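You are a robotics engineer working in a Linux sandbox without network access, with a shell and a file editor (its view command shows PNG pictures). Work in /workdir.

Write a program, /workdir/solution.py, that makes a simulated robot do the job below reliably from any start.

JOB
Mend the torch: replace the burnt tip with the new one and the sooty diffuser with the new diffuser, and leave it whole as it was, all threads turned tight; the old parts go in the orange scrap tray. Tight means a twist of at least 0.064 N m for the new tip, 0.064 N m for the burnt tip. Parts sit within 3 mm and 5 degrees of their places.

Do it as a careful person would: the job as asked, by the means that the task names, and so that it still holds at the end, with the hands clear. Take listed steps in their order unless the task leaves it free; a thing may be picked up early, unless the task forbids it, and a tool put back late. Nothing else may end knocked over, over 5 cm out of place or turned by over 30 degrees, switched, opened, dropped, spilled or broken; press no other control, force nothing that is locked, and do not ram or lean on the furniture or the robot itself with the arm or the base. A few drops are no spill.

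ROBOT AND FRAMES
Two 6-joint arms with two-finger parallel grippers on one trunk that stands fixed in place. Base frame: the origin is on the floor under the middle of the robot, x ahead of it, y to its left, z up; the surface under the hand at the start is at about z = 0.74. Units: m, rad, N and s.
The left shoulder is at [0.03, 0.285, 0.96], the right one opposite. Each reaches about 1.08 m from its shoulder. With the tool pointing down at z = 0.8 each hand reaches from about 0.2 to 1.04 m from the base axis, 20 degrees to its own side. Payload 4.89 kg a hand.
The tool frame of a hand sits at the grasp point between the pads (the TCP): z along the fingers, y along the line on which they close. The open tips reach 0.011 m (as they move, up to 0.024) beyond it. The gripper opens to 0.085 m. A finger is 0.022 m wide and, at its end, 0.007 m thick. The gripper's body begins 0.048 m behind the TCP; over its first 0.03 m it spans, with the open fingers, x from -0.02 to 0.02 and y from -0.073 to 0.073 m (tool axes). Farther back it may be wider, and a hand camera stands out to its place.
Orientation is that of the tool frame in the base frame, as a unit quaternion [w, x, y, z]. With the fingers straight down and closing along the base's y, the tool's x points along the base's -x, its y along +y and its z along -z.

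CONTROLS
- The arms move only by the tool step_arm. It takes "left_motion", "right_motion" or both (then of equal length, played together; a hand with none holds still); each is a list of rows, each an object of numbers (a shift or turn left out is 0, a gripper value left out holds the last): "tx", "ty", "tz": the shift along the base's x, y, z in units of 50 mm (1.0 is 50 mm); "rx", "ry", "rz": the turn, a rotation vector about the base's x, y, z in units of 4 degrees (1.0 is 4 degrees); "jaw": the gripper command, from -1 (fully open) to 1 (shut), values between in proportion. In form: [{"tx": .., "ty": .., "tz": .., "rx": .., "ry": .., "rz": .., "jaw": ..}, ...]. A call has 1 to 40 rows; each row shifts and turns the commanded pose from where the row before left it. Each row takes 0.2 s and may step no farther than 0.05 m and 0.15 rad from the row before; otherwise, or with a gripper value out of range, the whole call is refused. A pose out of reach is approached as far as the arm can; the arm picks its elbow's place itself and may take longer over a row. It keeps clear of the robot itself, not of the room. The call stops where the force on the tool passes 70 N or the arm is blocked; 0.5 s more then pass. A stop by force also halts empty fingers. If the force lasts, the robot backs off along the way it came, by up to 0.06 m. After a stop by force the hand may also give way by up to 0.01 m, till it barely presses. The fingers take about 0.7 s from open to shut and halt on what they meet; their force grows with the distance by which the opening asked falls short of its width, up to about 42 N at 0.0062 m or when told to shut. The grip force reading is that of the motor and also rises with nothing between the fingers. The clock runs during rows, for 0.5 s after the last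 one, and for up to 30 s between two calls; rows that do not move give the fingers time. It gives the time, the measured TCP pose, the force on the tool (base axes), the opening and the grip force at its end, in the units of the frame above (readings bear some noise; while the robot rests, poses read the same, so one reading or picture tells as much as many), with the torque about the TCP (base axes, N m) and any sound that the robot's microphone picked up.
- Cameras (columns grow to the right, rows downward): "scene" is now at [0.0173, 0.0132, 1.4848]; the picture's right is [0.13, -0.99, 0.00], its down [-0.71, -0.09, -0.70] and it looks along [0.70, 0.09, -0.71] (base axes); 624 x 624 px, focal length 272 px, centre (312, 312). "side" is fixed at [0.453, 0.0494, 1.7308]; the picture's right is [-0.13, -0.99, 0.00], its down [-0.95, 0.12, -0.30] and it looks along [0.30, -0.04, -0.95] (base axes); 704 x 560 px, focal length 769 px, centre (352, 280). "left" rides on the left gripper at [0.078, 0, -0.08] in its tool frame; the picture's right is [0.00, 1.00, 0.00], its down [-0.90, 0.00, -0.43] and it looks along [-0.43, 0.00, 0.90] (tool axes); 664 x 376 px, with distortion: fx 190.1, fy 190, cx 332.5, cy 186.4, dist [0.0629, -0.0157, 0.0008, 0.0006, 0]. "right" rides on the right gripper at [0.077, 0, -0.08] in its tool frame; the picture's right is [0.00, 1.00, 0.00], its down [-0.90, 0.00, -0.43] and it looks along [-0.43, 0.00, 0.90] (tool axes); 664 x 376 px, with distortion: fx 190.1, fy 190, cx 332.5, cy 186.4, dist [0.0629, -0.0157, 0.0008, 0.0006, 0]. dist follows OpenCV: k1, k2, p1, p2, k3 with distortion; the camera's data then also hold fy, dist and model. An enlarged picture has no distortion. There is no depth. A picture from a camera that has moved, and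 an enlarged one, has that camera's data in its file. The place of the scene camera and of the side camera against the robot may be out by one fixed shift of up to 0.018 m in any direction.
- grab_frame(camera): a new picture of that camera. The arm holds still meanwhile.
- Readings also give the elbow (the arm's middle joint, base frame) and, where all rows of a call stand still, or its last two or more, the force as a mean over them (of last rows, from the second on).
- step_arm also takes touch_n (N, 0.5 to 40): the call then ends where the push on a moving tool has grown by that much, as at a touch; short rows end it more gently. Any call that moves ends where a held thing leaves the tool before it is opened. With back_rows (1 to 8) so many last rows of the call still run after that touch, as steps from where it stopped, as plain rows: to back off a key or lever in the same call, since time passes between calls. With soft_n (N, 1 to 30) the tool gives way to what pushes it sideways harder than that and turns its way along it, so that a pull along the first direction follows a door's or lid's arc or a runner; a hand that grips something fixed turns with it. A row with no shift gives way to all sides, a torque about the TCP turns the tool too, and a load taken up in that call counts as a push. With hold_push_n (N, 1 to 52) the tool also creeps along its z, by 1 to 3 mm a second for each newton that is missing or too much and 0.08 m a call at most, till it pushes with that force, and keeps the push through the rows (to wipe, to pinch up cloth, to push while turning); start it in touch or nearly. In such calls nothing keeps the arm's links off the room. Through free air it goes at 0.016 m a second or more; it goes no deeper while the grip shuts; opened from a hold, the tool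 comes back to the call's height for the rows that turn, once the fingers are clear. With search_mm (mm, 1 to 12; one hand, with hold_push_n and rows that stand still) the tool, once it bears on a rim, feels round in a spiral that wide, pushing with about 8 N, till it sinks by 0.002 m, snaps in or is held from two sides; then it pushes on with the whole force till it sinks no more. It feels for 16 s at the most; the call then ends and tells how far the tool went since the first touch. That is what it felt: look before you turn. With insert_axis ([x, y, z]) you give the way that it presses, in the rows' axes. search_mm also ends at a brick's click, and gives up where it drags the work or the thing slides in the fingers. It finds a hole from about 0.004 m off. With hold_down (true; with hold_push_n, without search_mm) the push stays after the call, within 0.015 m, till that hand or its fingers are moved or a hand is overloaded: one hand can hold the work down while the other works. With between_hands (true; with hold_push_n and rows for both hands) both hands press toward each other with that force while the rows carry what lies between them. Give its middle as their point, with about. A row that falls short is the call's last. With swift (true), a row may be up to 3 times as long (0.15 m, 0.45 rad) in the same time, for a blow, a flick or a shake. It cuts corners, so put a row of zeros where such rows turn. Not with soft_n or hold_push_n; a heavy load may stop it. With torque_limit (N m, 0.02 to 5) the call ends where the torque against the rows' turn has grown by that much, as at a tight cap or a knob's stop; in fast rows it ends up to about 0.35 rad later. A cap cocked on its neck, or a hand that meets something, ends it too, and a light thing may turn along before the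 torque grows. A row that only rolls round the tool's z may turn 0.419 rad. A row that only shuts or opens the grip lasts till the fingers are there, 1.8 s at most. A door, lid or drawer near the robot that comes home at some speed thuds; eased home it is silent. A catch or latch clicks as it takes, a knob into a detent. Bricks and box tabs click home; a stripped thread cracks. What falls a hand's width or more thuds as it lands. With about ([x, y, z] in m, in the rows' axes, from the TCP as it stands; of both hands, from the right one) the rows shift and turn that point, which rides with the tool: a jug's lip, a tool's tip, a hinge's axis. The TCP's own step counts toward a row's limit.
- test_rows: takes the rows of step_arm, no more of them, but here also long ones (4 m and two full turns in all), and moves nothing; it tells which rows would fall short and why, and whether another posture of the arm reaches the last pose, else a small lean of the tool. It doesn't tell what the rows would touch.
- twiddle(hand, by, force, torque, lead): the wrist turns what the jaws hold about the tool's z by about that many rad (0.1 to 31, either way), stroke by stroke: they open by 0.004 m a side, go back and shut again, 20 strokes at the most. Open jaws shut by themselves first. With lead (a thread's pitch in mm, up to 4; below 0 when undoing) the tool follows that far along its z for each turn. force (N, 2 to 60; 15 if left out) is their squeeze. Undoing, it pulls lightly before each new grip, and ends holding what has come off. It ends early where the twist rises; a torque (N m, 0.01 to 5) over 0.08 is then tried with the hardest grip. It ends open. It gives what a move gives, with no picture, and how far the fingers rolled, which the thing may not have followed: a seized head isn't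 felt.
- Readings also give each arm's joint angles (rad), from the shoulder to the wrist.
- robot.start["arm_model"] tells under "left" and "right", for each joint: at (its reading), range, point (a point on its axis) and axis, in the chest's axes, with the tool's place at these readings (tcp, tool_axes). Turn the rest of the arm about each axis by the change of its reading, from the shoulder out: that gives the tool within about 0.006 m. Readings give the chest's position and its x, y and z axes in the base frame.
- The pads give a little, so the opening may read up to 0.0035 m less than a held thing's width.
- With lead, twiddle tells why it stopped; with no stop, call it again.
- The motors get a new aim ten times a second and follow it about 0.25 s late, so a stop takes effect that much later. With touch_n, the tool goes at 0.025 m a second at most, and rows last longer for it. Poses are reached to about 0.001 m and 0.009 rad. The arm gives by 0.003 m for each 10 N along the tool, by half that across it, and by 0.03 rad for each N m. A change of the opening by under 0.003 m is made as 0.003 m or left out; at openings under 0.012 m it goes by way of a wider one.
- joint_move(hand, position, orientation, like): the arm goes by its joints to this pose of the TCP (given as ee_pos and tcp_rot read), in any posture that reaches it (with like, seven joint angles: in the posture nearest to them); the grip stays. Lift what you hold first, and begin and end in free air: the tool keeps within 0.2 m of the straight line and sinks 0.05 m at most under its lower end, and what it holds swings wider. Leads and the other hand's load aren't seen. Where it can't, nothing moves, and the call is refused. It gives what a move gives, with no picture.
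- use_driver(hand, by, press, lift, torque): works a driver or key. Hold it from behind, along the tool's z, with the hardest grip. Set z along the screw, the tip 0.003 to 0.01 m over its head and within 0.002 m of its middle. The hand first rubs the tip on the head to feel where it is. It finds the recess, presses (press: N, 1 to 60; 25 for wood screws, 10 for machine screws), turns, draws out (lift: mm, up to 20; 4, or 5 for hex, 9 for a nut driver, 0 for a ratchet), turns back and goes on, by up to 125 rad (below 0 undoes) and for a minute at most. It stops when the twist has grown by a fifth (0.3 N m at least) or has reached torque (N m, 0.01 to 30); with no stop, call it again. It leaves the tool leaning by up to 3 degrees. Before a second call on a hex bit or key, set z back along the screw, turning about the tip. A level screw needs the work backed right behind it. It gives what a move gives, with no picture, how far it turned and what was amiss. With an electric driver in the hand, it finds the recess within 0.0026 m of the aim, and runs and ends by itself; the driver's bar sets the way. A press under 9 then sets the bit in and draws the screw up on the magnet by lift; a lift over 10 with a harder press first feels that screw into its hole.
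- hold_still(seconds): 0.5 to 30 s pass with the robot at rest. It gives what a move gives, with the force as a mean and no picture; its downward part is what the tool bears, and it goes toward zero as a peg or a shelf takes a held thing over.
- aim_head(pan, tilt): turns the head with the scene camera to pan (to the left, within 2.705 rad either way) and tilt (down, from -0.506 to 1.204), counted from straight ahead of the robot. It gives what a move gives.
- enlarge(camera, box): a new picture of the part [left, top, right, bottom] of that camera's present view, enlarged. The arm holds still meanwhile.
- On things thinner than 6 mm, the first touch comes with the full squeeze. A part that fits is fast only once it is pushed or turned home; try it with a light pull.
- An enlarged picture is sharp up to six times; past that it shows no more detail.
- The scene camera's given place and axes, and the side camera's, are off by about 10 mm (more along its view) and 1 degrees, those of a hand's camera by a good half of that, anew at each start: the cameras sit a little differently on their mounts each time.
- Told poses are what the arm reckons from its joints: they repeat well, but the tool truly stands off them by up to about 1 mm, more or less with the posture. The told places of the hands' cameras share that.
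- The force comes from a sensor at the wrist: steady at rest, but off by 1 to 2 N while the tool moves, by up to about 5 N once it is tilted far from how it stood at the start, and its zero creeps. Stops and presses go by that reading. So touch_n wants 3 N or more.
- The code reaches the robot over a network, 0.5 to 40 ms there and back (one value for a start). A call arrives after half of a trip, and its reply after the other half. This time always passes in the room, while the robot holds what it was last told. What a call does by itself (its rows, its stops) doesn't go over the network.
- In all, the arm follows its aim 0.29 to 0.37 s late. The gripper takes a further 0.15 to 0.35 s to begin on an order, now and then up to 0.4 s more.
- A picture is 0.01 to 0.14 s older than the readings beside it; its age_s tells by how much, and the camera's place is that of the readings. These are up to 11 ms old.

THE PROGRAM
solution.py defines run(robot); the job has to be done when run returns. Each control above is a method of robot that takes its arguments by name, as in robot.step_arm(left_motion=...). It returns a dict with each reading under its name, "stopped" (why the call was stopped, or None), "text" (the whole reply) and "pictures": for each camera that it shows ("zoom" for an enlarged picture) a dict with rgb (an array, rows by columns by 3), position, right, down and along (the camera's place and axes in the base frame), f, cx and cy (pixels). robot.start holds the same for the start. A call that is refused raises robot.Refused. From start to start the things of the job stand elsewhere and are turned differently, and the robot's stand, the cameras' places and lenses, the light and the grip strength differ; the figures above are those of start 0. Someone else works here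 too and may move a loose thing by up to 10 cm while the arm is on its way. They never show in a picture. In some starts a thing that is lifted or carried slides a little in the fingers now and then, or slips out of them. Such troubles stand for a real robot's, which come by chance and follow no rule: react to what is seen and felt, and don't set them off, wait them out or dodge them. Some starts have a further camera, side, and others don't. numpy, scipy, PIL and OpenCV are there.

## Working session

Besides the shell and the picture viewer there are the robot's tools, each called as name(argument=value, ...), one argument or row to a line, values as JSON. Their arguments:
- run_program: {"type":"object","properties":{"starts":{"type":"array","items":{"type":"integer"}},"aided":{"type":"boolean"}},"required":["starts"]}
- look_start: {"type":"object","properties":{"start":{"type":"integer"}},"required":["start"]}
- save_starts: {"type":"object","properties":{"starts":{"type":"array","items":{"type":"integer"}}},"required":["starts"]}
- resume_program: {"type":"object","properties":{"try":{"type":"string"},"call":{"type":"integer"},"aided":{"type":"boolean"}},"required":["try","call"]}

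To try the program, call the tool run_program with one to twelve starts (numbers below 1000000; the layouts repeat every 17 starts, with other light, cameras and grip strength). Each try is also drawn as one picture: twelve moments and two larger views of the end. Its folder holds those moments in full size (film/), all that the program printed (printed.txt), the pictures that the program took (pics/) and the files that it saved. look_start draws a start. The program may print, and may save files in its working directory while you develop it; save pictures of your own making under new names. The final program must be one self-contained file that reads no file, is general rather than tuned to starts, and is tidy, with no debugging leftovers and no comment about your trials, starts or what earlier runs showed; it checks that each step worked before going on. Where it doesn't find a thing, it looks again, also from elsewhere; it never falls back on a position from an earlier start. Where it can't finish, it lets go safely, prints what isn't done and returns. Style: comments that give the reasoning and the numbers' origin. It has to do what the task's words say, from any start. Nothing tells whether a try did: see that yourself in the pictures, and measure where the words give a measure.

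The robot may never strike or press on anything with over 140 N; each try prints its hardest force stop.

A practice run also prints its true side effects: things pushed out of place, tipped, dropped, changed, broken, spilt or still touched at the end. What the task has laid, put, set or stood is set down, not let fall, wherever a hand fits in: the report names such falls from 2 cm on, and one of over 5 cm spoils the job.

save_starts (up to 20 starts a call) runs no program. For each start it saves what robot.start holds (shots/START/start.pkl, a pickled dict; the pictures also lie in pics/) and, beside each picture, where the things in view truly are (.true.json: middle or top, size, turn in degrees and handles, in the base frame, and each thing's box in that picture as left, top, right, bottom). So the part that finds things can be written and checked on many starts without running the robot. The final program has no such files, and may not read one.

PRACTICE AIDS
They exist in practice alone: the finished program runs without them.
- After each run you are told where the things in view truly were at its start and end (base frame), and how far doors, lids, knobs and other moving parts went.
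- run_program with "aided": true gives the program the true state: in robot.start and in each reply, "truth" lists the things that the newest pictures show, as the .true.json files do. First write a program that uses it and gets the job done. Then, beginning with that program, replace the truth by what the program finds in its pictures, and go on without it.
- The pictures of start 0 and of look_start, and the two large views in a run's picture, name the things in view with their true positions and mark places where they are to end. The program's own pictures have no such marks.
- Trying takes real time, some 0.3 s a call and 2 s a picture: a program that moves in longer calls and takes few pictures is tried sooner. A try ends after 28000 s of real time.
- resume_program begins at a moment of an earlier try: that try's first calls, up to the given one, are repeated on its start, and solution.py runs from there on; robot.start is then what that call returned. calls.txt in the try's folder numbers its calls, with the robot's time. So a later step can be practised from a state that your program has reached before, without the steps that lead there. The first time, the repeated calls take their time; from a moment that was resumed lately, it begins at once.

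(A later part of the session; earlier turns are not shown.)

```bash
cd /workdir/dev && cat build.sh && wc -l src/* && cat src/1_shapes.py src/2_vision.py
```

```text
#!/bin/bash
# build.sh [final | extra.py]
cd /workdir/dev/src
if [ "$1" = final ]; then cat [1-8]_*.py | grep -v '# DEV$' > /workdir/solution.py
else cat 1_*.py 0_dev.py [2-8]_*.py ${1:+../$1} 9_dev.py > /workdir/solution.py; fi
python3 -c "import sys; sys.path.insert(0,'/workdir'); sys.dont_write_bytecode=True; import solution" && wc -l /workdir/solution.py
   31 src/0_dev.py
  227 src/1_shapes.py
  437 src/2_vision.py
  261 src/3_arm.py
  157 src/4_bench.py
  532 src/5_job.py
   13 src/9_dev.py
 1658 total
"""Mend a welding torch: new diffuser, new tip, old parts into the scrap tray.

The order is the leaflet's, first backwards and then forwards: pull the nozzle off,
unscrew the tip, lift the diffuser off its post; slip the new diffuser on, screw the
new tip in, press the nozzle on till it clicks.

Only the sizes and colours of the things are known beforehand.  Where they are is
found by laying their outlines over the pictures of a hand's camera, and every step
is checked in a new picture, so that a part that was moved or has slipped out of the
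fingers is simply sought and taken up again, however it lies.
"""
import itertools

import cv2
import numpy as np
from scipy.spatial.transform import Rotation

MM = 0.001
DEG = np.pi / 180
UP = np.array([0.0, 0.0, 1.0])
TABLE_ROUGHLY = 0.74        # from the robot's data; a touch on the nozzle refines it


class Setback(Exception):
    """A step did not work; it may after a new look."""


# ------------------------------------------------------------------------ geometry

def length(v):
    return np.linalg.norm(v, axis=-1)


def unit(v):
    return np.asarray(v) / np.maximum(length(v), 1e-12)[..., None]


def turn(rotation_vector):
    return Rotation.from_rotvec(rotation_vector).as_matrix()


def turn_between(before, after):
    return Rotation.from_matrix(after @ before.T).as_rotvec()


def level(angle):
    """The horizontal direction at this angle from the base's x."""
    return np.array([np.cos(angle), np.sin(angle), 0.0])


def bearing(v):
    return np.arctan2(v[1], v[0])


def wrap(angle):
    return (angle + np.pi) % (2 * np.pi) - np.pi


def ramp(x, zero, one):
    """A soft threshold: 0 at `zero`, 1 at `one`."""
    return np.clip((x - zero) / (one - zero), 0, 1)


def at_height(point, z):
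    return np.array([point[0], point[1], z])


def axes_along(z):
    """Axes with the given z and a horizontal y."""
    y = level(bearing(z) + np.pi / 2)
    return np.column_stack([np.cross(y, z), y, z])


def tool_axes(yaw, tilt=0.0):
    """The fingers close horizontally and the camera looks toward `yaw`.  A positive
    tilt swings the fingertips that way too, which brings the camera lower."""
    return turn(yaw * UP) @ turn([0, np.pi - tilt, 0])


class Pose:
    """A frame: origin p and axes R.  `pose @ x` maps points or a pose out of it."""

    def __init__(self, p, R=np.eye(3)):
        self.p, self.R = np.array(p, float), R
        self.axis = R[:, 2]

    def __matmul__(self, other):
        if isinstance(other, Pose):
            return Pose(self @ other.p, self.R @ other.R)
        return self.p + np.asarray(other) @ self.R.T

    def inverse(self):
        return Pose(-self.p @ self.R, self.R.T)

    def shifted(self, by):
        return Pose(self.p + by, self.R)


def circle(z, radius, count=72):
    angles = np.linspace(0, 2 * np.pi, count, endpoint=False)
    return np.column_stack([radius * np.cos(angles), radius * np.sin(angles), np.full(count, z)])


def lattice(xs, ys, zs):
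    """All points with these coordinates, which are in mm."""
    return np.array(list(itertools.product(xs, ys, zs))) * MM


class Solid:
    """A box, or a cylinder about its own z, that the hands have to keep clear of."""

    def __init__(self, pose, half, is_round=False):
        self.pose, self.half, self.is_round = pose, np.array(half, float), is_round

    def placed(self, pose):
        return Solid(pose @ self.pose, self.half, self.is_round)

    def distance(self, points):
        """From the points to the surface; negative inside."""
        q = np.abs((points - self.pose.p) @ self.pose.R)
        if self.is_round:
            q = np.column_stack([length(q[:, :2]), q[:, 2]]) - self.half[1:]
        else:
            q = q - self.half
        return length(np.maximum(q, 0)) + np.minimum(q.max(axis=1), 0)

    def corners(self):
        if self.is_round:
            radius, end = self.half[1:]
            return self.pose @ np.vstack([circle(-end, radius, 16), circle(end, radius, 16)])
        return self.pose @ (np.array(list(itertools.product((-1, 1), repeat=3))) * self.half)


def box(low, high):
    """The box between two corners given in mm."""
    low, high = np.array(low) * MM, np.array(high) * MM
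    return Solid(Pose((low + high) / 2), (high - low) / 2)


def rod(start, end, radius):
    """The cylinder between two points given in mm."""
    start, end, radius = np.array(start) * MM, np.array(end) * MM, radius * MM
    return Solid(Pose((start + end) / 2, axes_along(unit(end - start))),
                 (radius, radius, length(end - start) / 2), is_round=True)


# -------------------------------------------------------------------------- things
# All sizes are in mm and were measured in enlarged pictures from several sides.

class Shape:
    """A thing: its colour (a method of View), the solids that it fills, convex pieces
    (sets of points) whose union gives its outline, and the mouths of its bore."""

    def __init__(self, name, colour, solids, pieces=None, mouths=()):
        self.name, self.colour, self.solids, self.mouths = name, colour, solids, mouths
        self.pieces = pieces or [solid.corners() for solid in solids]


class Part(Shape):
    """A turned part of the torch.  Its frame sits in its middle, with z from foot to top.

    profiles: (height over the foot, radius) along each convex piece
    bore:     radii of the bore at the foot and at the top
    seat:     height of the foot over the table when the part is in its place
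    entry:    height of the foot at which it is just free of the rest of the torch
    bare:     how much of a standing part stays below the fingertips
    waist:    where a lying part is gripped, so that the fingers clear the table
              when it is stood up
    """

    def __init__(self, name, colour, profiles, bore, seat, entry, bare, waist):
        rings = np.vstack(profiles) * MM
        self.length, self.radius = rings.max(axis=0)
        self.seat, self.entry, self.bare, self.waist = np.array([seat, entry, bare, waist]) * MM
        end = self.length / 2
        super().__init__(
            name, colour, [Solid(Pose((0, 0, 0)), (self.radius, self.radius, end), is_round=True)],
            [np.vstack([circle(z * MM - end, r * MM) for z, r in piece]) for piece in profiles],
            [circle(z, r * MM) for z, r in zip((-end, end), bore)])
        self.foot = -end * UP
        self.reversible = len(set(bore)) == 1       # both ends are alike
        self.skin = np.vstack([circle(z - end, np.interp(z, *rings.T), 12)
                               for z in np.linspace(0, self.length, 9)])


# The tip: a threaded stub of 9 mm, then the body and its cone.
TIP_SIZES = dict(profiles=[[(0, 3.2), (2, 3.8), (9, 3.8)], [(9, 6), (27, 6), (37, 3.45)]],
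                 bore=(), seat=116, entry=125, bare=11, waist=20)
DIFFUSER_SIZES = dict(profiles=[[(0, 9.4), (0.5, 9.85), (21.8, 9.85)]],
                      bore=(6.8, 6.8), seat=101, entry=125, bare=6, waist=17)
NOZZLE = Part("nozzle", "copper", profiles=[[(0, 13.7), (49, 13.7), (72, 11.25)]],
              bore=(11.2, 8.5), seat=85, entry=153, bare=22, waist=32)
BURNT_TIP = Part("burnt tip", "black", **TIP_SIZES)
NEW_TIP = Part("new tip", "copper", **TIP_SIZES)
SOOTY_DIFFUSER = Part("sooty diffuser", "sooty", **DIFFUSER_SIZES)
NEW_DIFFUSER = Part("new diffuser", "white", **DIFFUSER_SIZES)
TWINS = {BURNT_TIP: NEW_TIP, NEW_TIP: BURNT_TIP, SOOTY_DIFFUSER: NEW_DIFFUSER, NEW_DIFFUSER: SOOTY_DIFFUSER}

# The torch's frame lies on the table under the nozzle, with x toward the yellow bracket.
PLATE_TOP = 10 * MM
PLATE = Shape("plate", "foreign", [box((-34, -40, 0), (100, 40, 10))])
BRACKET_MIDDLE = np.array([69, 0, 32]) * MM
TORCH = Shape("torch", "yellow", [
    box((35, -22, 10), (92, 22, 28)), box((50, -22, 28), (90, 22, 54)),     # bracket
    rod((52, 0, 34), (40, 0, 46), 16), rod((45, 0, 40), (0, 0, 70), 10),    # neck
    rod((0, 0, 70), (0, 0, 85), 13.7), rod((0, 0, 85), (0, 0, 101), 10.7),  # insulator
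    rod((0, 0, 101), (0, 0, 125), 6.5)])                                    # brass post

# A drilled block that is bolted to the table by two ears.
BLOCK = Shape("block", "black", [box((-40, -14, 0), (40, 14, 16)), box((-62, -12, 0), (62, 12, 4))])

TRAY_FLOOR = 4 * MM
TRAY_INSIDE = box((-64, -44, 0), (64, 44, 30))
TRAY = Shape("tray", "orange",
             [box((-70, -50, 0), (70, -42, 30)), box((-70, 42, 0), (70, 50, 30)),
              box((-70, -50, 0), (-62, 50, 30)), box((62, -50, 0), (70, 50, 30))],
             [np.vstack([circle(z * MM, radius * MM, 24) + (x * MM, y * MM, 0)
                         for z, radius in ((0, 6), (30, 11)) for x in (-59, 59) for y in (-39, 39)])])

# The leaflet is a tent card whose A3 face leans back by 30 degrees.  Its frame lies in
# the middle of its lower edge, with x toward the back.
LEAFLET_WIDTH = 420 * MM
LEAFLET = Shape("leaflet", "white", [
    box((0, -211, 0), (6, 211, 304)).placed(Pose((0, 0, 0), turn([0, 30 * DEG, 0]))),
    box((80, -211, 0), (195, 211, 130)), box((150, -211, 130), (175, 211, 260))])


# -------------------------------------------------------------------------- vision

def doubled(directions):
    """Directions in a picture, with their angles doubled and their lengths squared."""
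    x, y = directions[..., 0], directions[..., 1]
    return np.stack([x * x - y * y, 2 * x * y], axis=-1)


class Camera:
    """What is learnt about one camera during the job."""

    def __init__(self):
        self.mount = np.zeros(6)    # shift and turn from its told place, in its own axes
        self.calibrated = False
        self.table_colour = None


class View:
    """An enlarged, hence undistorted, picture.

    Colours are logarithms of ratios to the blue table top, which cancels the light and
    the camera's cast: `red` is red over green, `warm` red over blue, `light` green.
    Any grey has red 0.25 and warm 0.55; each threshold lies midway between the colour
    sought and its nearest neighbour on the bench.
    """

    def __init__(self, picture, camera):
        self.camera = camera
        self.picture = picture  # DEV
        axes = np.column_stack([picture[k] for k in ("right", "down", "along")])
        self.told = Pose(picture["position"], Rotation.from_matrix(axes).as_matrix())
        self.focal = picture["f"]
        self.centre = np.array([picture["cx"], picture["cy"]]) - 0.5
        smooth = cv2.GaussianBlur(picture["rgb"].astype(np.float32), (0, 0), 0.8) + 4
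        self.tone = np.sqrt(smooth)         # evens out the grain between dark and bright
        r, g, b = cv2.split(np.log(smooth))
        colours = np.dstack([r - g, r - b, g])
        blue = (b - r > 0.3) & (b - g > 0.17)
        if blue.mean() > 0.15:
            camera.table_colour = np.median(colours[blue], axis=0)
        if camera.table_colour is None:
            raise Setback("the table is not in view")
        self.red, self.warm, self.light = cv2.split(colours - camera.table_colour)
        self.usable = np.ones(g.shape, np.uint8)
        # The normals of the edges, doubled so that it does not matter which side is the
        # darker one, spread over a few pixels, and of length 1 if well above the grain.
        down, right = np.gradient(self.tone, 0.5, axis=(0, 1))
        squared = cv2.GaussianBlur(doubled(np.stack([right, down], axis=-1)).sum(axis=2), (0, 0), 2.5)
        self.edges = unit(squared) * ramp(np.sqrt(length(squared)), 0.1, 0.6)[..., None]

    def table(self):
        return ramp(self.warm, 0.35, 0.2) * ramp(self.light, -0.9, -0.7)

    def foreign(self):
        return 1 - self.table()

    def copper(self):               # red 0.6 to 0.85; yellow and brass have 0.4
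        return ramp(self.red, 0.35, 0.49) * (1 - self.yellow())

    def orange(self):               # red 0.9 and more
        return ramp(self.red, 0.55, 0.75)

    def yellow(self):               # green over blue 1.8; copper has 1.0 at most
        return ramp(self.warm - self.red, 1.0, 1.3) * ramp(self.red, 0.7, 0.6)

    def white(self):
        return ramp(self.warm, 0.25, 0.4) * ramp(self.warm, 1.1, 0.9) * ramp(self.light, -0.05, 0.25)

    def black(self):                # a shadow on the table is dark too, but stays blue
        return ramp(self.light, -0.4, -0.7) * ramp(self.warm, 0.1, 0.25)

    def sooty(self):                # brownish; in the tray's glow it has half the tray's red
        return (ramp(self.red, 0.24, 0.33) * ramp(self.light, -1.0, -0.8)
                * ramp(self.red + self.light, 0.7, 0.5))

    def likeness(self, shape):
        """How well each pixel has the shape's colour, from 0 to 1."""
        return np.float32(getattr(self, shape.colour)() * self.usable)

    def pose(self, mount=None):
        mount = self.camera.mount if mount is None else mount
        return self.told @ Pose(mount[:3], turn(mount[3:]))

    def project(self, points, mount=None):
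        q = self.pose(mount).inverse() @ points
        return self.centre + self.focal * q[..., :2] / np.maximum(q[..., 2:], 5 * MM)

    def on_plane(self, pixels, z):
        """Where the rays through the pixels reach the height z."""
        eye = self.pose()
        flat = (np.asarray(pixels, float) - self.centre) / self.focal
        rays = flat @ eye.R[:, :2].T + eye.axis
        return eye.p + rays * (z - eye.p[2]) / np.minimum(rays[..., 2:], -1e-3)

    def scale(self, point):
        """Pixels per metre at that point."""
        eye = self.pose()
        return self.focal / max((point - eye.p) @ eye.axis, 5 * MM)

    def sample(self, image, pixels):
        """The image's values at a list or a grid of pixels."""
        grid = np.float32(pixels).reshape(len(pixels), -1, 2)
        values = cv2.remap(image, grid, None, cv2.INTER_LINEAR, borderMode=cv2.BORDER_REPLICATE)
        return values.reshape(pixels.shape[:-1] + image.shape[2:])

    def silhouette(self, pieces):
        mask = np.zeros_like(self.usable)
        for piece in pieces:
            cv2.fillConvexPoly(mask, cv2.convexHull(np.int32(self.project(piece).round())), 1)
        return mask

    def ignore(self, pieces, margin):
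        """Leave out what these convex pieces cover, and `margin` pixels around."""
        self.usable &= 1 - cv2.dilate(self.silhouette(pieces), disc(margin))


def zoom_for(part, distance=0.17):
    """The enlargement that shows a part with some 30 mm around it from that distance."""
    return 2 * distance / (part.length + 55 * MM)
< truncated lines 362-406 >
...corner]),
                            tuple(size + 2 * reach), flags=cv2.INTER_NEAREST)
    _, score, _, best = cv2.minMaxLoc(cv2.matchTemplate(window, template, cv2.TM_CCORR))
    return score, np.array(best) - reach


def outline(view, shape, pose):
    """Points along the edges that the view shows: in the shape's frame, as pixels, their
    normals in the picture (away from the material), and whether they border the bore."""
    loops = [(piece, False) for piece in shape.pieces]
    loops += [(mouth, True) for mouth in open_mouths(view, shape, pose)]
    hulls = [cv2.convexHull(np.float32(view.project(pose @ piece))) for piece in shape.pieces]
    found = []
    for number, (points, is_mouth) in enumerate(loops):
        pixels = view.project(pose @ points)
        order = cv2.convexHull(np.float32(pixels), returnPoints=False)[:, 0]
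        order = np.append(order, order[0])
        sides = np.diff(pixels[order], axis=0)
        run = np.append(0, np.cumsum(length(sides)))
        stops = np.arange(0, run[-1], min(5, run[-1] / 24) + 1e-6)
        points = np.column_stack([np.interp(stops, run, c) for c in points[order].T])
        spots = view.project(pose @ points)
        normals = unit(sides[np.searchsorted(run, stops, "right") - 1])[:, ::-1] * (1, -1)
        outward = np.sign(np.sum((spots - pixels.mean(axis=0)) * normals, axis=1))
        normals *= outward[:, None] * (-1 if is_mouth else 1)
        others = [] if is_mouth else hulls[:number] + hulls[number + 1:]
        seen = np.array([all(cv2.pointPolygonTest(hull, tuple(spot), True) < -2 for hull in others)
                         for spot in spots], bool)
        found.append((points[seen], spots[seen], normals[seen], np.full(seen.sum(), is_mouth)))
    return [np.concatenate(column) for column in zip(*found)]


def best_shift(views, likenesses, shape, pose, shifts):
    """Try the pose at each of the shifts.  Gives the best merit, rated as that of a Fit
    by colour and edges in all the views together, and the pose that has it."""
    merits = np.zeros(len(shifts))
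    for view, likeness in zip(views, likenesses):
        points, _, normals, is_mouth = (column[::2] for column in outline(view, shape, pose))
        spots = view.project(pose @ points + shifts[:, None])
        outer, step = spots[:, ~is_mouth], 1.5 * MM * view.scale(pose.p) * normals[~is_mouth]
        merits += np.mean(view.sample(likeness, outer - step) - 0.8 * view.sample(likeness, outer + step), axis=1)
        merits += 2 * np.mean(np.sum(view.sample(view.edges, spots) * doubled(normals), axis=2), axis=1)
    return merits.max() / len(views), pose.shifted(shifts[merits.argmax()])


def nearest_edges(view, likeness, spots, normals, is_mouth, reach):
    """How far along each normal the picture's edge lies, and how clear it is (0 to 1).
    An outer edge has the thing's colour on its inner side; a bore is darker than its rim."""
    steps = np.arange(-reach - 3, reach + 3.1, 0.5)
    lines = spots[:, None] + steps[None, :, None] * normals[:, None]
    tone, like = view.sample(view.tone, lines), view.sample(likeness, lines)
    steps = steps[6:-6]
    change = tone[:, 8:-4] - tone[:, 4:-8]                  # across 2 pixels
    strength = length(change)
    outer = np.sqrt(strength) * (0.1 + like[:, :-12]) * (1.2 - like[:, 12:])
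    inner = np.sqrt(np.maximum(-change.sum(axis=2), 0))
    merit = np.where(is_mouth[:, None], inner, outer) * np.exp(-0.5 * (steps / reach) ** 2)
    before, here, after = strength[:, :-2], strength[:, 1:-1], strength[:, 2:]
    merit = merit[:, 1:-1] * ((here > before) & (here >= after))
    best = np.arange(len(spots)), merit.argmax(axis=1)
    peak = 0.25 * (before - after)[best] / np.minimum((before - 2 * here + after)[best], -1e-6)
    in_picture = ((spots > 4) & (spots < np.array(likeness.shape[::-1]) - 5)).all(axis=1)
    clear = ramp(here[best], 0.25, 0.8) * (merit[best] > 0) * in_picture    # grain gives about 0.25
    return steps[1:-1][best[1]] + np.clip(peak, -0.25, 0.25), clear


class Fit:
    """The pose at which a shape's outline lies on the edges in all the views.

    The pose may leave `guess` by about `shift` and `lean` (each one number, or one per
    axis of the guess).  With `calibrate`, the camera's mount is fitted along with it.
    `reach` is how far off, in metres, the guess may look in a picture.  `score` is the
    match of its colour, `sharp` the share of the outline that has its edge.
    """

    MOUNT_DOUBT = np.repeat([6 * MM, 0.6 * DEG], 3)     # from the robot's data
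    EDGE_REACH = (24, 20, 16, 12, 9, 6, 4, 3, 3)        # pixels, round by round
    WORTH = 12      # a view's edges share their errors: they count as this many readings

    def __init__(self, views, shape, guess, shift, lean=0.0, reach=10 * MM, calibrate=False):
        self.views, self.shape, self.guess = views, shape, guess
        self.likenesses = [view.likeness(shape) for view in views]
        self.camera = views[0].camera
        self.doubt = np.concatenate([np.broadcast_to(shift, 3), np.broadcast_to(lean, 3),
                                     self.MOUNT_DOUBT * calibrate])
        self.values = np.append(np.zeros(6), self.camera.mount)
        self.pose = guess
        for coarse_reach in (reach, reach / 2) if reach else ():
            self.improve(self.coarse_targets(coarse_reach), tolerance=100)
        for edge_reach in np.minimum(self.EDGE_REACH, 4 + int(3 * MM * views[0].scale(self.pose.p))):
            targets = self.edge_targets(edge_reach)
            self.improve(targets, tolerance=edge_reach / 3)
        self.sharp = np.mean([self.agreement(view, *target) for view, target in zip(views, targets)])
        self.score = self.score_as(shape)

    def pose_for(self, values):
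        return self.guess @ Pose(values[:3], turn(values[3:6]))

    def coarse_targets(self, reach):
        targets = []
        for view, likeness in zip(self.views, self.likenesses):
            points, spots, normals, is_mouth = outline(view, self.shape, self.pose)
            pixels = int(min(reach * view.scale(self.pose.p), 330)) + 1
            _, shift = match(view, likeness, self.shape, self.pose, pixels)
            targets.append((points, spots + shift, normals, ~is_mouth))
        return targets

    def edge_targets(self, reach):
        targets = []
        for view, likeness in zip(self.views, self.likenesses):
            points, spots, normals, is_mouth = outline(view, self.shape, self.pose)
            offsets, clear = nearest_edges(view, likeness, spots, normals, is_mouth, reach)
            targets.append((points, spots + offsets[:, None] * normals, normals, clear))
        return targets

    def improve(self, targets, tolerance):
        """Gauss-Newton steps in which edges beyond `tolerance` pixels count little."""
        def misses(values):
            pose = self.pose_for(values)
            return np.concatenate([
                np.sum((view.project(pose @ points, values[6:]) - goals) * normals, axis=1)
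                for view, (points, goals, normals, _) in zip(self.views, targets)])

        free = np.flatnonzero(self.doubt)
        nudges = np.diag(self.doubt)[free]
        shares = np.concatenate([clear * self.WORTH / len(clear) for *_, clear in targets])
        noise = np.clip(tolerance, 1, 6)
        for _ in range(3):
            miss = misses(self.values)
            weights = shares / (1 + (miss / tolerance) ** 2) / noise ** 2
            slopes = np.array([(misses(self.values + 0.01 * nudge) - miss) / 0.01 for nudge in nudges])
            step = np.linalg.solve(slopes * weights @ slopes.T + np.eye(len(free)),
                                   slopes @ (weights * miss) + self.values[free] / self.doubt[free])
            self.values = self.values - np.clip(step, -3, 3) @ nudges
        self.pose = self.pose_for(self.values)
        self.camera.mount = self.values[6:]

    def agreement(self, view, points, goals, normals, clear):
        miss = np.sum((view.project(self.pose @ points) - goals) * normals, axis=1)
        return np.mean(clear * np.exp(-(miss / (1 + 0.2 * MM * view.scale(self.pose.p))) ** 2))

    def score_as(self, shape):
        return np.mean([match(view, view.likeness(shape), shape, self.pose, 1)[0] for view in self.views])

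    def is_twin(self):
        """An old part and the new one differ in colour alone."""
        return self.shape in TWINS and self.score_as(TWINS[self.shape]) > self.score

    def merit(self):
        return self.score + 2 * self.sharp

    def is_good(self):
        """A true fit has edges nearly all round, even where a shadow spoils the colour."""
        return self.score > 0.15 and self.merit() > 1.6


def fit_sliding(views, part, guess, slides):
    """The fit of a part that may have gone along its axis by any of the `slides` (mm), and
    a little sideways.  Pictures from above tell a lean poorly, so a fit that leans is
    taken only if it is clearly the better one."""
    likenesses = [view.likeness(part) for view in views]

    def fit(lean, shift, doubt):
        start = guess @ Pose((0, 0, 0), turn([0, lean * DEG, 0]))
        shifts = lattice(np.arange(-int(shift), shift + 0.5), np.arange(-2, 2.1, 0.5), slides) @ start.R.T
        start = best_shift(views, likenesses, part, start, shifts)[1]
        return Fit(views, part, start, np.array([shift, 1.5, 3]) * MM, (doubt * DEG, doubt * DEG, 0), reach=0)

    straight, askew = fit(0, 0.2, 0.3), max((fit(lean, 2, 5) for lean in (-16, -8, 8, 16)), key=Fit.merit)
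    log("   straight %.2f %.2f askew %.2f %.2f" % (straight.score, straight.sharp, askew.score, askew.sharp), (guess.inverse() @ askew.pose).p * 1e3, (guess.inverse() @ askew.pose).axis)  # DEV
    leans = askew.pose.axis @ guess.axis < np.cos(4 * DEG)
    return askew if leans and askew.merit() > straight.merit() + 0.3 else straight


def fit_resting(views, part, point, floors):
    """The fit of a part that stands, stands on its head or lies within 25 mm of the point."""
    attitudes = [Pose(at_height(point, part.length / 2))]
    if not part.reversible:
        attitudes.append(Pose(attitudes[0].p, turn([np.pi, 0, 0])))
    attitudes += [Pose(at_height(point, part.radius), axes_along(level(yaw * DEG)))
                  for yaw in range(0, 180 if part.reversible else 360, 12)]
    likenesses = [view.likeness(part) for view in views]
    shifts = lattice(np.linspace(-25, 25, 41), np.linspace(-25, 25, 41), np.array(floors) / MM)
    rated = sorted((best_shift(views, likenesses, part, pose, shifts) for pose in attitudes),
                   key=lambda rating: -rating[0])
    log("   resting", np.round([r for r, _ in rated[:5]], 2))  # DEV
    return max((Fit(views, part, pose, 5 * MM, (6 * DEG, 4 * DEG, 0) if pose.axis[2] == 0 else 0, reach=0)
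                for _, pose in rated[:4]), key=Fit.merit)


def find_bracket(view, table_z):
    """The middle of the torch's yellow bracket, or None.  The leaflet shows yellow ones
    too, but only the real one has the table around it."""
    best, most = None, 0.15
    table = view.table()
    for blob in blobs(view.yellow(), 30):
        middle = view.on_plane(pixels_of(blob).mean(axis=0), table_z + BRACKET_MIDDLE[2])
        scale = view.scale(middle)
        if 25 * MM < np.sqrt(blob.sum()) / scale < 75 * MM:         # it looks about 48 mm square
            share = table[around(blob, 35 * MM * scale)].mean()
            if share > most:
                best, most = middle, share
    return best


def find_torch(views, table_z):
    """The torch's frame to about a centimetre, by the last of the views, or None.  It is
    turned about the bracket till the nozzle covers copper in all of them."""
    brackets = [find_bracket(view, table_z) for view in views]
    if any(bracket is None for bracket in brackets):
        return None
    coppers = [view.copper() for view in views]

    def frame(bracket, yaw):
        return Pose(bracket, turn(yaw * UP)) @ Pose(-BRACKET_MIDDLE)

    def score(yaw):
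        return np.mean([match(view, copper, NOZZLE, seated(frame(bracket, yaw), NOZZLE),
                              int(6 * MM * view.scale(bracket)))[0]
                        for view, copper, bracket in zip(views, coppers, brackets)])

    yaw = max(np.arange(0, 360, 5) * DEG, key=score)
    return frame(brackets[-1], yaw) if score(yaw) > 0.25 else None


def seated(torch, part, raised=0.0):
    """The pose of a part in its place on the torch, or so much above it."""
    return torch @ Pose((part.seat + raised) * UP - part.foot)


def find_leaflet(view, table_z):
    """The leaflet's frame, or None.  Its lower edge is the straight border that has white
    on its far side and the table on its near side, and is as long as the card is wide."""
    eye = view.pose().p
    border = view.on_plane(pixels_of(around(np.uint8(view.table() > 0.5), 1)), table_z)
    border = border[::len(border) // 3000 + 1]
    away = 8 * MM * unit((border - eye) * (1, 1, 0))
    points = border[(view.sample(view.white(), view.project(border + away)) > 0.5)
                    & (view.sample(view.table(), view.project(border - away)) > 0.5)]
    best, least = None, 60 * MM
    while len(points) > 40:
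        ends = points[np.linspace(0, len(points) - 1, 25).astype(int)]
        on_line = max((length(np.cross(points - a, unit(b - a))) < 4 * MM
                       for a, b in itertools.combinations(ends, 2)), key=np.sum)
        line, points = points[on_line], points[~on_line]
        along = np.linalg.svd(line - line.mean(axis=0), full_matrices=False)[2][0]
        run = np.sort((line - line.mean(axis=0)) @ along)
        # The torch or the hand may hide a stretch, but a wider gap is the end of the card.
        run = max(np.split(run, np.flatnonzero(np.diff(run) > 0.12) + 1), key=len)
        middle = line.mean(axis=0) + along * (run[0] + run[-1]) / 2
        back = np.cross(along, UP)
        misfit = abs(run[-1] - run[0] - LEAFLET_WIDTH)
        if misfit < least and len(run) > 40:
            best, least = Pose(middle, turn(bearing(back * (back @ (middle - eye))) * UP)), misfit
    return best


def find_oblong(view, shape, table_z):
    """The pose of the tray or the block: a patch of its colour and size amid the table."""
    size = np.ptp(np.vstack(shape.pieces), axis=0)
    table = view.table()
    for blob in itertools.islice(blobs(view.likeness(shape), 100), 12):
        points = view.on_plane(pixels_of(blob), table_z + size[2] / 2)[:, :2]
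        middle, sides, angle = cv2.minAreaRect(np.float32(points))
        if (0.6 < max(sides) / size[0] < 1.5 and 0.6 < min(sides) / size[1] < 2
                and table[around(blob, 8)].mean() > 0.4):
            yaw = (angle + 90 * (sides[1] > sides[0])) * DEG
            fit = Fit([view], shape, Pose(at_height(middle, table_z), turn(yaw * UP)),
                      shift=(20 * MM, 20 * MM, 0), lean=(0, 0, 15 * DEG))
            if fit.is_good():
                return fit.pose
    return None
```

```bash
cd /workdir/dev && cat src/3_arm.py
```

```text
# ---------------------------------------------------------------------------- arms

OPEN = 85 * MM
FINGERTIP = 24.4 * MM       # beyond the TCP, once the fingers are half shut or more
FINGER_HALF = 11 * MM       # half a finger's width
TOUCH = 4.0                 # N; the force reads up to 2 N off while the tool moves


def fingertip(width):
    """The fingers swing on links of 57 mm, so they draw back as they open."""
    return FINGERTIP - 57 * MM + np.sqrt((57 * MM) ** 2 - (width / 2 - 5.5 * MM) ** 2)


def finger_pieces(width):
    """The fingers, their links and the palm as convex sets of points in the tool's frame."""
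    inner, end = width / 2 / MM, fingertip(width) / MM
    pad = box((-11, inner + 1, end - 38), (11, inner + 7, end)).corners()
    back = box((-7.5, inner + 7, end - 45), (7.5, inner + 13, end - 6)).corners()
    links = np.vstack([box((-19, inner + 1, end - 50), (19, inner + 26, end - 40)).corners(),
                       box((-19, 7, -80), (19, 72, -55)).corners()])
    palm = box((-20, 0, -80), (20, 25, -48)).corners()
    return [piece * (1, side, 1) for piece in (pad, back, links, palm) for side in (-1, 1)]


def hand_balls(width):
    """The hand as balls (x, y, z, radius) in the tool's frame: true to size at the
    fingertips, a few mm generous farther back."""
    inner, end = width / 2 / MM, fingertip(width) / MM
    finger = [(x, inner + y, end, 0) for x in (-11, -5.5, 0, 5.5, 11) for y in (0, 7)]
    for x, back in itertools.product((-7.5, 0, 7.5), (4, 10, 16, 23, 30)):
        finger += [(x, inner + 3.5, end - back, 3.5), (x, inner + 10, end - back - 4, 4)]
    for x, share in itertools.product((-9, 9), (0, 0.25, 0.5, 0.75, 1)):
        z = end - 48 + share * (-10 - end)
        finger += [(x, inner + 14 + share * (y - inner - 14), z, 13) for y in (15, 38, 62)]
    finger += [(x, y, z, 17) for x in (-7, 7) for y in (8, 25, 42, 58) for z in (-59, -74)]
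    body = [(0, 0, z, radius) for z, radius in ((-112, 45), (-130, 46), (-155, 46), (-180, 46),
                                                (-215, 55), (-260, 60))]
    body += [(84, 0, -92, 27), (55, 0, -100, 14), (-45, 0, -130, 24)]   # camera, its stalk, plug
    return np.vstack([finger, np.array(finger) * (1, -1, 1, 1), body]) * MM


class Arm:
    """One arm with its gripper and camera."""

    def __init__(self, robot, side):
        self.robot, self.side = robot, side
        self.camera = Camera()
        self.lens = robot.start["pictures"][side]
        self.held = None            # the part in the fingers ...
        self.in_hand = None         # ... and its pose in the tool's frame
        self.heard = ""
        self.read(robot.start)
        self.aim = self.pose        # rows count from the commanded pose, so it is tracked
        self.eye = self.pose.inverse() @ Pose(
            self.lens["position"], np.column_stack([self.lens[k] for k in ("right", "down", "along")]))

        model = robot.start["arm_model"][side]
        base, shoulder, _, elbow, forearm_end, wrist, hand = np.array(model["point"])
        hinge = np.array(model["axis"][1]) * np.sign(np.cross(UP, hand - base) @ model["axis"][1])
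        self.base = base + robot.start["chest position"]
        self.sideways = (hand - base) @ hinge       # of the hand, out of the arm's plane
        self.upper_arm = length(np.cross(elbow - shoulder, hinge))
        self.forearm = length(np.cross(forearm_end - elbow, hinge))
        self.wrist_link = abs((hand - wrist) @ model["axis"][5])
        self.hand_link = abs((wrist - model["tcp"]) @ model["axis"][6])
        self.roll_range = model["range"][6][1]

    def read(self, reply):
        """Take in a reply's readings, and notice if the held part is gone."""
        w, x, y, z = reply[self.side + "_tcp_rot"]
        self.pose = Pose(reply[self.side + "_ee_pos"], Rotation.from_quat([x, y, z, w]).as_matrix())
        self.width = reply[self.side + "_grip_width"]
        self.force = np.array(reply.get(self.side + "_mean force", reply[self.side + "_force"]))
        self.twist = reply[self.side + "_ft_torque"][2]
        self.heard += str(reply.get("heard", ""))
        trace(self, reply)  # DEV
        if self.held and self.width < 2 * self.held.radius - 6 * MM:    # the pads give by 3.5 mm
            part, self.held, self.aim = self.held, None, self.pose
            raise Slipped(part, (self.pose @ self.in_hand).p)

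    # What the arm can do.

    def ahead(self, point):
        """The yaw at which the wrist is in the middle of its roll over that point."""
        out = (point - self.base)[:2]
        return bearing(out) - np.arcsin(np.clip(self.sideways / length(out), -1, 1))

    def angles(self, pose):
        """A pose's yaw, counted within the wrist's roll, and its tilt."""
        ahead = self.ahead(pose.p)
        return (ahead + wrap(bearing(pose.R[:, 1]) - np.pi / 2 - ahead),
                np.arctan2(-pose.R[2, 0], -pose.R[2, 2]))

    def links(self, pose, spare=0):
        """Balls along the wrist and the forearm at that pose, or None if it is out of reach.
        With `spare`, the elbow and the roll have to stay a little short of their ends."""
        hand = pose.p - self.hand_link * pose.axis
        hinge = level(self.ahead(hand) + np.pi / 2)
        outward = unit(np.cross(pose.axis, hinge))
        wrist = hand - self.wrist_link * outward
        forearm_end = wrist - self.sideways * hinge
        span = length(forearm_end - self.base)
        roll = np.arccos(np.clip(-outward @ pose.R[:, 0], -1, 1))
        if (not 0.3 < span < self.upper_arm + self.forearm - (3 + 2 * spare) * MM
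                or roll > self.roll_range - 0.2 * spare):
            return None
        inward = unit(self.base - forearm_end)
        rise = np.arccos((span ** 2 + self.forearm ** 2 - self.upper_arm ** 2) / (2 * span * self.forearm))
        to_elbow = np.cos(rise) * inward + np.sin(rise) * np.cross(hinge, inward)
        centres = [wrist, (wrist + forearm_end) / 2] + [forearm_end + s * to_elbow for s in (0, 0.08, 0.16)]
        return np.column_stack([centres, np.full(len(centres), 65 * MM)])

    def reaches(self, pose):
        return self.links(pose, spare=1) is not None

    def balls(self, poses, width):
        """The room that the arm and its load take up at these poses; None if it can't get there."""
        links = [self.links(pose) for pose in poses]
        if any(link is None for link in links):
            return None
        hand = hand_balls(width)
        if self.held:
            hand = np.vstack([hand, np.pad(self.in_hand @ self.held.skin, ((0, 0), (0, 1)))])
        return np.vstack(links + [np.column_stack([pose @ hand[:, :3], hand[:, 3]]) for pose in poses])

    def within_reach(self, pose):
        """The pose, drawn toward the shoulder as far as it takes."""
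        inward = -level(bearing(pose.p - self.base))
        return next((near for near in (pose.shifted(s * inward) for s in np.arange(0, 0.5, 5 * MM))
                     if self.reaches(near)), pose)

    def upright(self, point, roll=0.0):
        """The pose with the fingers straight down at that point."""
        return Pose(point, tool_axes(self.ahead(point) + roll))

    def line(self, start, goal, shares):
        """Poses on the straight way; the wrist rolls the way round that its stops allow."""
        first, last = np.array(self.angles(start)), np.array(self.angles(goal))
        return [Pose(start.p + s * (goal.p - start.p), tool_axes(*(first + s * (last - first))))
                for s in shares]

    # Moving.

    def rows(self, poses):
        rows = []
        for before, after in zip([self.aim] + poses, poses):
            steps = np.append((after.p - before.p) / (50 * MM), turn_between(before.R, after.R) / (4 * DEG))
            rows.append(dict(zip(("tx", "ty", "tz", "rx", "ry", "rz"), map(float, steps))))
        return rows

    def follow(self, poses, **options):
        """Pass through the poses, one a row.  Tells whether something stopped the arm."""
        for first in range(0, len(poses), 40):
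            batch = poses[first:first + 40]
            reply = self.robot.step_arm(**{self.side + "_motion": self.rows(batch)}, **options)
            self.aim = batch[-1]
            self.read(reply)
            if reply["stopped"]:
                self.aim = self.pose
                return True
        return False

    def move(self, *corners, step=40 * MM):
        """Go through free air, easing in and out of each leg, and come to rest: the arm
        follows 0.35 s late, and a picture is up to 0.14 s older than its readings."""
        poses, start = [], self.aim
        for goal in corners:
            swing = length(np.subtract(self.angles(goal), self.angles(start)))
            count = int(np.pi / 2 * max(length(goal.p - start.p) / step, swing / 0.13)) + 1
            poses += self.line(start, goal, (1 - np.cos(np.arange(1, count + 1) * np.pi / count)) / 2)
            start = goal
        stopped = self.follow(poses + poses[-1:] * 2)
        shift, angle = length(self.pose.p - self.aim.p), length(turn_between(self.aim.R, self.pose.R))
        if shift > 3 * MM or angle > DEG:       # well beyond the arm's 1 mm and 0.009 rad
            self.aim = self.pose
        if stopped or shift > 6 * MM or angle > 3 * DEG:
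            raise Setback("the %s arm was held up on its way" % self.side)

    def rest(self, rows=2):
        self.follow([self.aim] * rows)

    def settle(self, goal):
        """Take out what the joints' friction leaves of the last millimetre."""
        for _ in range(3):
            miss = goal.p - self.pose.p
            if length(miss[:2]) < 0.5 * MM and abs(miss[2]) < MM:
                break
            self.follow([self.aim.shifted(0.8 * miss)] * 3)

    def feel(self, shift, step=2 * MM, force=TOUCH):
        """Go straight by `step` a row till the force is met.  Tells whether it was."""
        start, count = self.aim, int(length(shift) / step) + 1
        met = self.follow([start.shifted(shift * (i + 1) / count) for i in range(count)], touch_n=force)
        if met:     # the commanded pose stays on its line, as far along as the tool got
            self.aim = Pose(start.p + unit(shift) * ((self.pose.p - start.p) @ unit(shift)), self.aim.R)
        return met

    def feel_round(self):
        """Let the robot spiral the held part off a rim and into its hole, pushing lightly."""
        self.read(self.robot.step_arm(**{self.side + "_motion": [{}] * 10}, hold_push_n=8, search_mm=3))
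        self.aim = self.pose

    def set_fingers(self, width):
        if width == 0 or abs(width - self.width) > 3 * MM:      # smaller changes aren't made
            jaw = float(np.clip(1 - 2 * width / OPEN, -1, 1))
            self.read(self.robot.step_arm(**{self.side + "_motion": [{"jaw": jaw}]}))

    def take(self, part, pose, across):
        """Shut the fingers on the part at that pose, where it is `across` wide."""
        self.set_fingers(0)
        if not -4 * MM < self.width - across < 2 * MM:
            self.set_fingers(max(across, self.width) + 12 * MM)
            raise Setback("the fingers did not close on the " + part.name)
        in_hand = self.pose.inverse() @ pose
        self.held, self.in_hand = part, Pose(in_hand.p * (1, 0, 1), in_hand.R)     # the pads centre it

    def let_go(self):
        """Open a little; gives the pose in which the part is left."""
        self.held, pose = None, self.pose @ self.in_hand
        self.set_fingers(self.width + 10 * MM)
        return pose

    def twiddle(self, pitch, **options):
        """Turn a thread (out, for a pitch below 0) till the robot stops; gives its reason.
        One call does two and a half turns, so four are more than the tip's thread has."""
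        for _ in range(4):
            reply = self.robot.twiddle(hand=self.side, by=float(np.copysign(31, pitch)), lead=pitch / MM, **options)
            self.read(reply)
            self.aim = self.pose
            if reply["stopped"]:
                break
        return reply["stopped"] or ""

    # Looking.

    def enlarge(self, middle, zoom):
        height, width = self.lens["rgb"].shape[:2]
        half = np.array([width, height]) / (2 * zoom)
        middle = np.clip(middle, half, (width, height) - half)
        corners = [int(round(c)) for c in (*(middle - half), *(middle + half))]
        reply = self.robot.enlarge(camera=self.side, box=corners)
        trace(None, reply)  # DEV
        view = View(reply["pictures"]["zoom"], self.camera)
        if self.camera.calibrated:
            view.ignore([self.pose @ piece for piece in finger_pieces(self.width)], 1)
        return view

    def look(self, point, zoom):
        """A picture with that point in its middle."""
        q = (self.pose @ self.eye).inverse() @ point
        return self.enlarge((self.lens["cx"], self.lens["cy"]) + self.lens["f"] * q[:2] / q[2], zoom)


class Slipped(Setback):
    """The held part has left the fingers near that point."""

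    def __init__(self, part, point):
        super().__init__("the %s slipped out of the fingers" % part.name)
        self.part, self.point = part, point
```

```bash
cd /workdir/dev && cat src/4_bench.py
```

```text
# --------------------------------------------------------------------------- bench

ROLLS = [0.0] + [side * roll * DEG for roll in range(15, 151, 15) for side in (1, -1)]
OVERHEAD = NOZZLE.length + 12 * MM      # a hand this high clears any loose thing, seen or not


def lowest(balls):
    return (balls[:, 2] - balls[:, 3]).min()


class Bench:
    """Where the things were last seen, and what room that leaves an arm."""

    def __init__(self):
        self.table_z = TABLE_ROUGHLY
        self.places = {}            # shape: pose; a part that is held or lost has none

    def room(self, balls, but=()):
        """The least distance from the balls to any thing."""
        return min((solid.placed(pose).distance(balls[:, :3]) - balls[:, 3]).min()
                   for shape, pose in self.places.items() if shape not in but for solid in shape.solids)

    def in_tray(self, point):
        inside = TRAY_INSIDE.placed(self.places[TRAY])
        return inside.distance(at_height(point, inside.pose.p[2])[None])[0] < 0

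    def on_torch(self, pose):
        offset = pose.p - self.places[TORCH].p
        return length(offset[:2]) < 25 * MM and offset[2] > NOZZLE.seat

    def floors(self, point):
        """The heights on which a part may rest at that point."""
        if self.in_tray(point):
            return [self.table_z + TRAY_FLOOR]
        plate = PLATE.solids[0].placed(self.places[PLATE])
        if plate.distance(at_height(point, plate.pose.p[2])[None])[0] < 10 * MM:
            return [self.table_z, self.table_z + PLATE_TOP]
        return [self.table_z]

    def sweep(self, arm, start, goal):
        """The balls along a straight move, in steps of 12 mm and 0.08 rad."""
        swing = length(np.subtract(arm.angles(goal), arm.angles(start)))
        count = int(max(length(goal.p - start.p) / (12 * MM), swing / 0.08)) + 2
        return arm.balls(arm.line(start, goal, np.linspace(0, 1, count)[1:]), arm.width)

    def route(self, arm, goal):
        """The corners of a clear way, or None: up as far as need be, across, and down."""
        ends = arm.aim, goal
        for height in np.arange(min(end.p[2] for end in ends), self.table_z + 0.42, 15 * MM):
            first, last = (end if end.p[2] >= height else arm.within_reach(Pose(at_height(end.p, height), end.R))
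                           for end in ends)
            across = self.sweep(arm, first, last)
            if across is None or lowest(across) < self.table_z + OVERHEAD or self.room(across) < 10 * MM:
                continue
            down = self.sweep(arm, last, goal)
            if down is not None and self.room(down) > 4 * MM:
                return [corner for corner in (first, last) if corner not in ends] + [goal]
        return None

    def approach(self, arm, pose, width, rise, but=()):
        """A route to `rise` above the pose, if the hand can go straight down to it from
        there with the fingers that wide apart; else None.  The fingertips may come within
        2.5 mm of a thing, the bulkier parts keep a fifth of their size more."""
        column = [pose.shifted(z * UP) for z in np.linspace(0, rise, 4)]
        if not all(map(arm.reaches, column)):
            return None
        balls = arm.balls(column, width) * (1, 1, 1, 1.2)
        if lowest(balls) < self.table_z - 2 * MM or self.room(balls, but) < 2.5 * MM:
            return None
        return self.route(arm, column[-1])

    def is_hidden(self, point, eye, but):
        beam = [[*(point + s * unit(eye - point)), 8 * MM] for s in np.arange(0.015, length(eye - point), 0.008)]
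        return self.room(np.array(beam), [PLATE, but]) < 0

    def viewpoints(self, arm, part, point):
        """Two poses, 60 degrees of roll or more apart, that give a free view of the point.
        A slant view is best: from above, a tip looks much the same either way up."""
        rated = []
        for height, short, roll in itertools.product((0.105, 0.15, 0.2), (0.075, 0), ROLLS):
            pose = arm.upright(at_height(point, self.table_z + height), roll)
            pose = arm.within_reach(pose @ Pose((short, 0, 0)))
            if arm.reaches(pose) and self.room(arm.balls([pose], OPEN)) > 14 * MM:
                hidden = self.is_hidden(point, (pose @ arm.eye).p, part)
                rated.append((hidden + height - short + 0.01 * abs(roll), roll, pose))
        pairs = [(a, b) for a, b in itertools.combinations(rated, 2) if abs(a[1] - b[1]) > 59 * DEG]
        best = min(pairs, key=lambda pair: pair[0][0] + pair[1][0], default=())
        return [pose for _, _, pose in reversed(best)]

    def sightings(self, view, part):
        """Points at which a patch of the part's colour and size lies on the bench."""
        ground = np.maximum(view.table(), view.silhouette(
            [self.places[shape] @ piece for shape in (PLATE, TRAY) for piece in shape.pieces]))
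        top_area, side_area = np.pi * part.radius ** 2, 2 * part.radius * part.length
        rated = []
        for blob in itertools.islice(blobs(view.likeness(part), 12), 40):
            point = view.on_plane(pixels_of(blob).mean(axis=0), self.table_z + part.length / 3)
            area = blob.sum() / view.scale(point) ** 2
            if 0.4 * top_area < area < 2 * (top_area + side_area) and ground[around(blob, 5)].mean() > 0.3:
                rated.append((abs(np.log(area / side_area)), point))
        return [point for _, point in sorted(rated, key=lambda sighting: sighting[0])]

    def hide_others(self, view, part):
        """Blank out the known things that might be taken for the part."""
        alike = {"copper": (NOZZLE, NEW_TIP, TRAY), "black": (BLOCK, TORCH, NOZZLE),
                 "white": (TORCH, SOOTY_DIFFUSER), "sooty": (TORCH, NOZZLE, NEW_DIFFUSER)}
        for shape in alike[part.colour] + (LEAFLET,):
            if shape in self.places and shape is not part:
                pose = self.places[shape]
                view.ignore([pose @ piece for piece in shape.pieces], min(2 + 2 * MM * view.scale(pose.p), 10))


def grasps(arm, part, pose):
    """Poses of the tool that have the part between the pads, with its width between them.

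    Best is a grip from above along the axis.  Next come grips from which a quarter turn
    stands the part up or lays it down; the camera would hit the table beyond 35 degrees
    of tilt its way, so that turn is split into 30 and 60.  Last come those that merely
    get the part out of a tight or distant spot.
    """
    if abs(pose.axis[2]) > 0.7:
        depth = 10 * MM                                     # of the fingertips below `point`
        point = pose.p + (part.bare + depth - part.length / 2) * UP
        tilts = (0, 15, -15, 30, -30, -45) if pose.axis[2] > 0 else (30, -60, 0)
        options = [(arm.ahead(point) + roll, tilt, 2 * part.radius) for tilt in tilts for roll in ROLLS]
    else:
        depth = min(part.radius - MM, 10 * MM)
        point, heading = pose @ (part.foot + part.waist * UP), bearing(pose.axis)
        options = [(heading + np.pi, 30, 2 * part.radius), (heading, -60, 2 * part.radius)]
        options += [(heading + quarters * np.pi / 2, tilt, across)
                    for both, across in (((2, 0), 2 * part.radius), ((1, 3), part.length))
                    for tilt in (0, 15, -15, 30, -30, -60) for quarters in both]
    for yaw, tilt, across in options:
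        # A tilted pad holds with its lowest corner: `point` lies `inset` from the pad's side.
        sin, cos = abs(np.sin(tilt * DEG)), np.cos(tilt * DEG)
        inset = depth / max(2 * sin, depth / FINGER_HALF)
        on_pad = np.sign(tilt) * (FINGER_HALF - inset), 0, fingertip(across) - (depth - inset * sin) / cos
        axes = tool_axes(yaw, tilt * DEG)
        yield Pose((pose.p if across == part.length else point) - axes @ on_pad, axes), across


def standing_tilt(arm):
    """The tilt of the tool at which the held part is upright."""
    return np.arctan2(-arm.in_hand.axis[0], -arm.in_hand.axis[2])


def resting_poses(arm, spots):
    """Poses of the tool that rest the held part on one of the spots: standing if the grip
    allows, else lying, else at whatever tilt gets the hand there."""
    tilts = [wrap(standing_tilt(arm) + quarter * np.pi / 2) for quarter in (0, 1, -1)]
    tilts = [tilt for tilt in tilts if -68 * DEG < tilt < 38 * DEG and abs(arm.in_hand.axis[1]) < 0.7]
    for tilt, spot, roll in itertools.product(tilts + [0, 15 * DEG, 30 * DEG], spots, ROLLS):
        axes = tool_axes(arm.ahead(spot) + roll, tilt)
        part = Pose((0, 0, 0), axes) @ arm.in_hand
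        yield Pose(spot - at_height(part.p, (part @ arm.held.skin)[:, 2].min()), axes)
```

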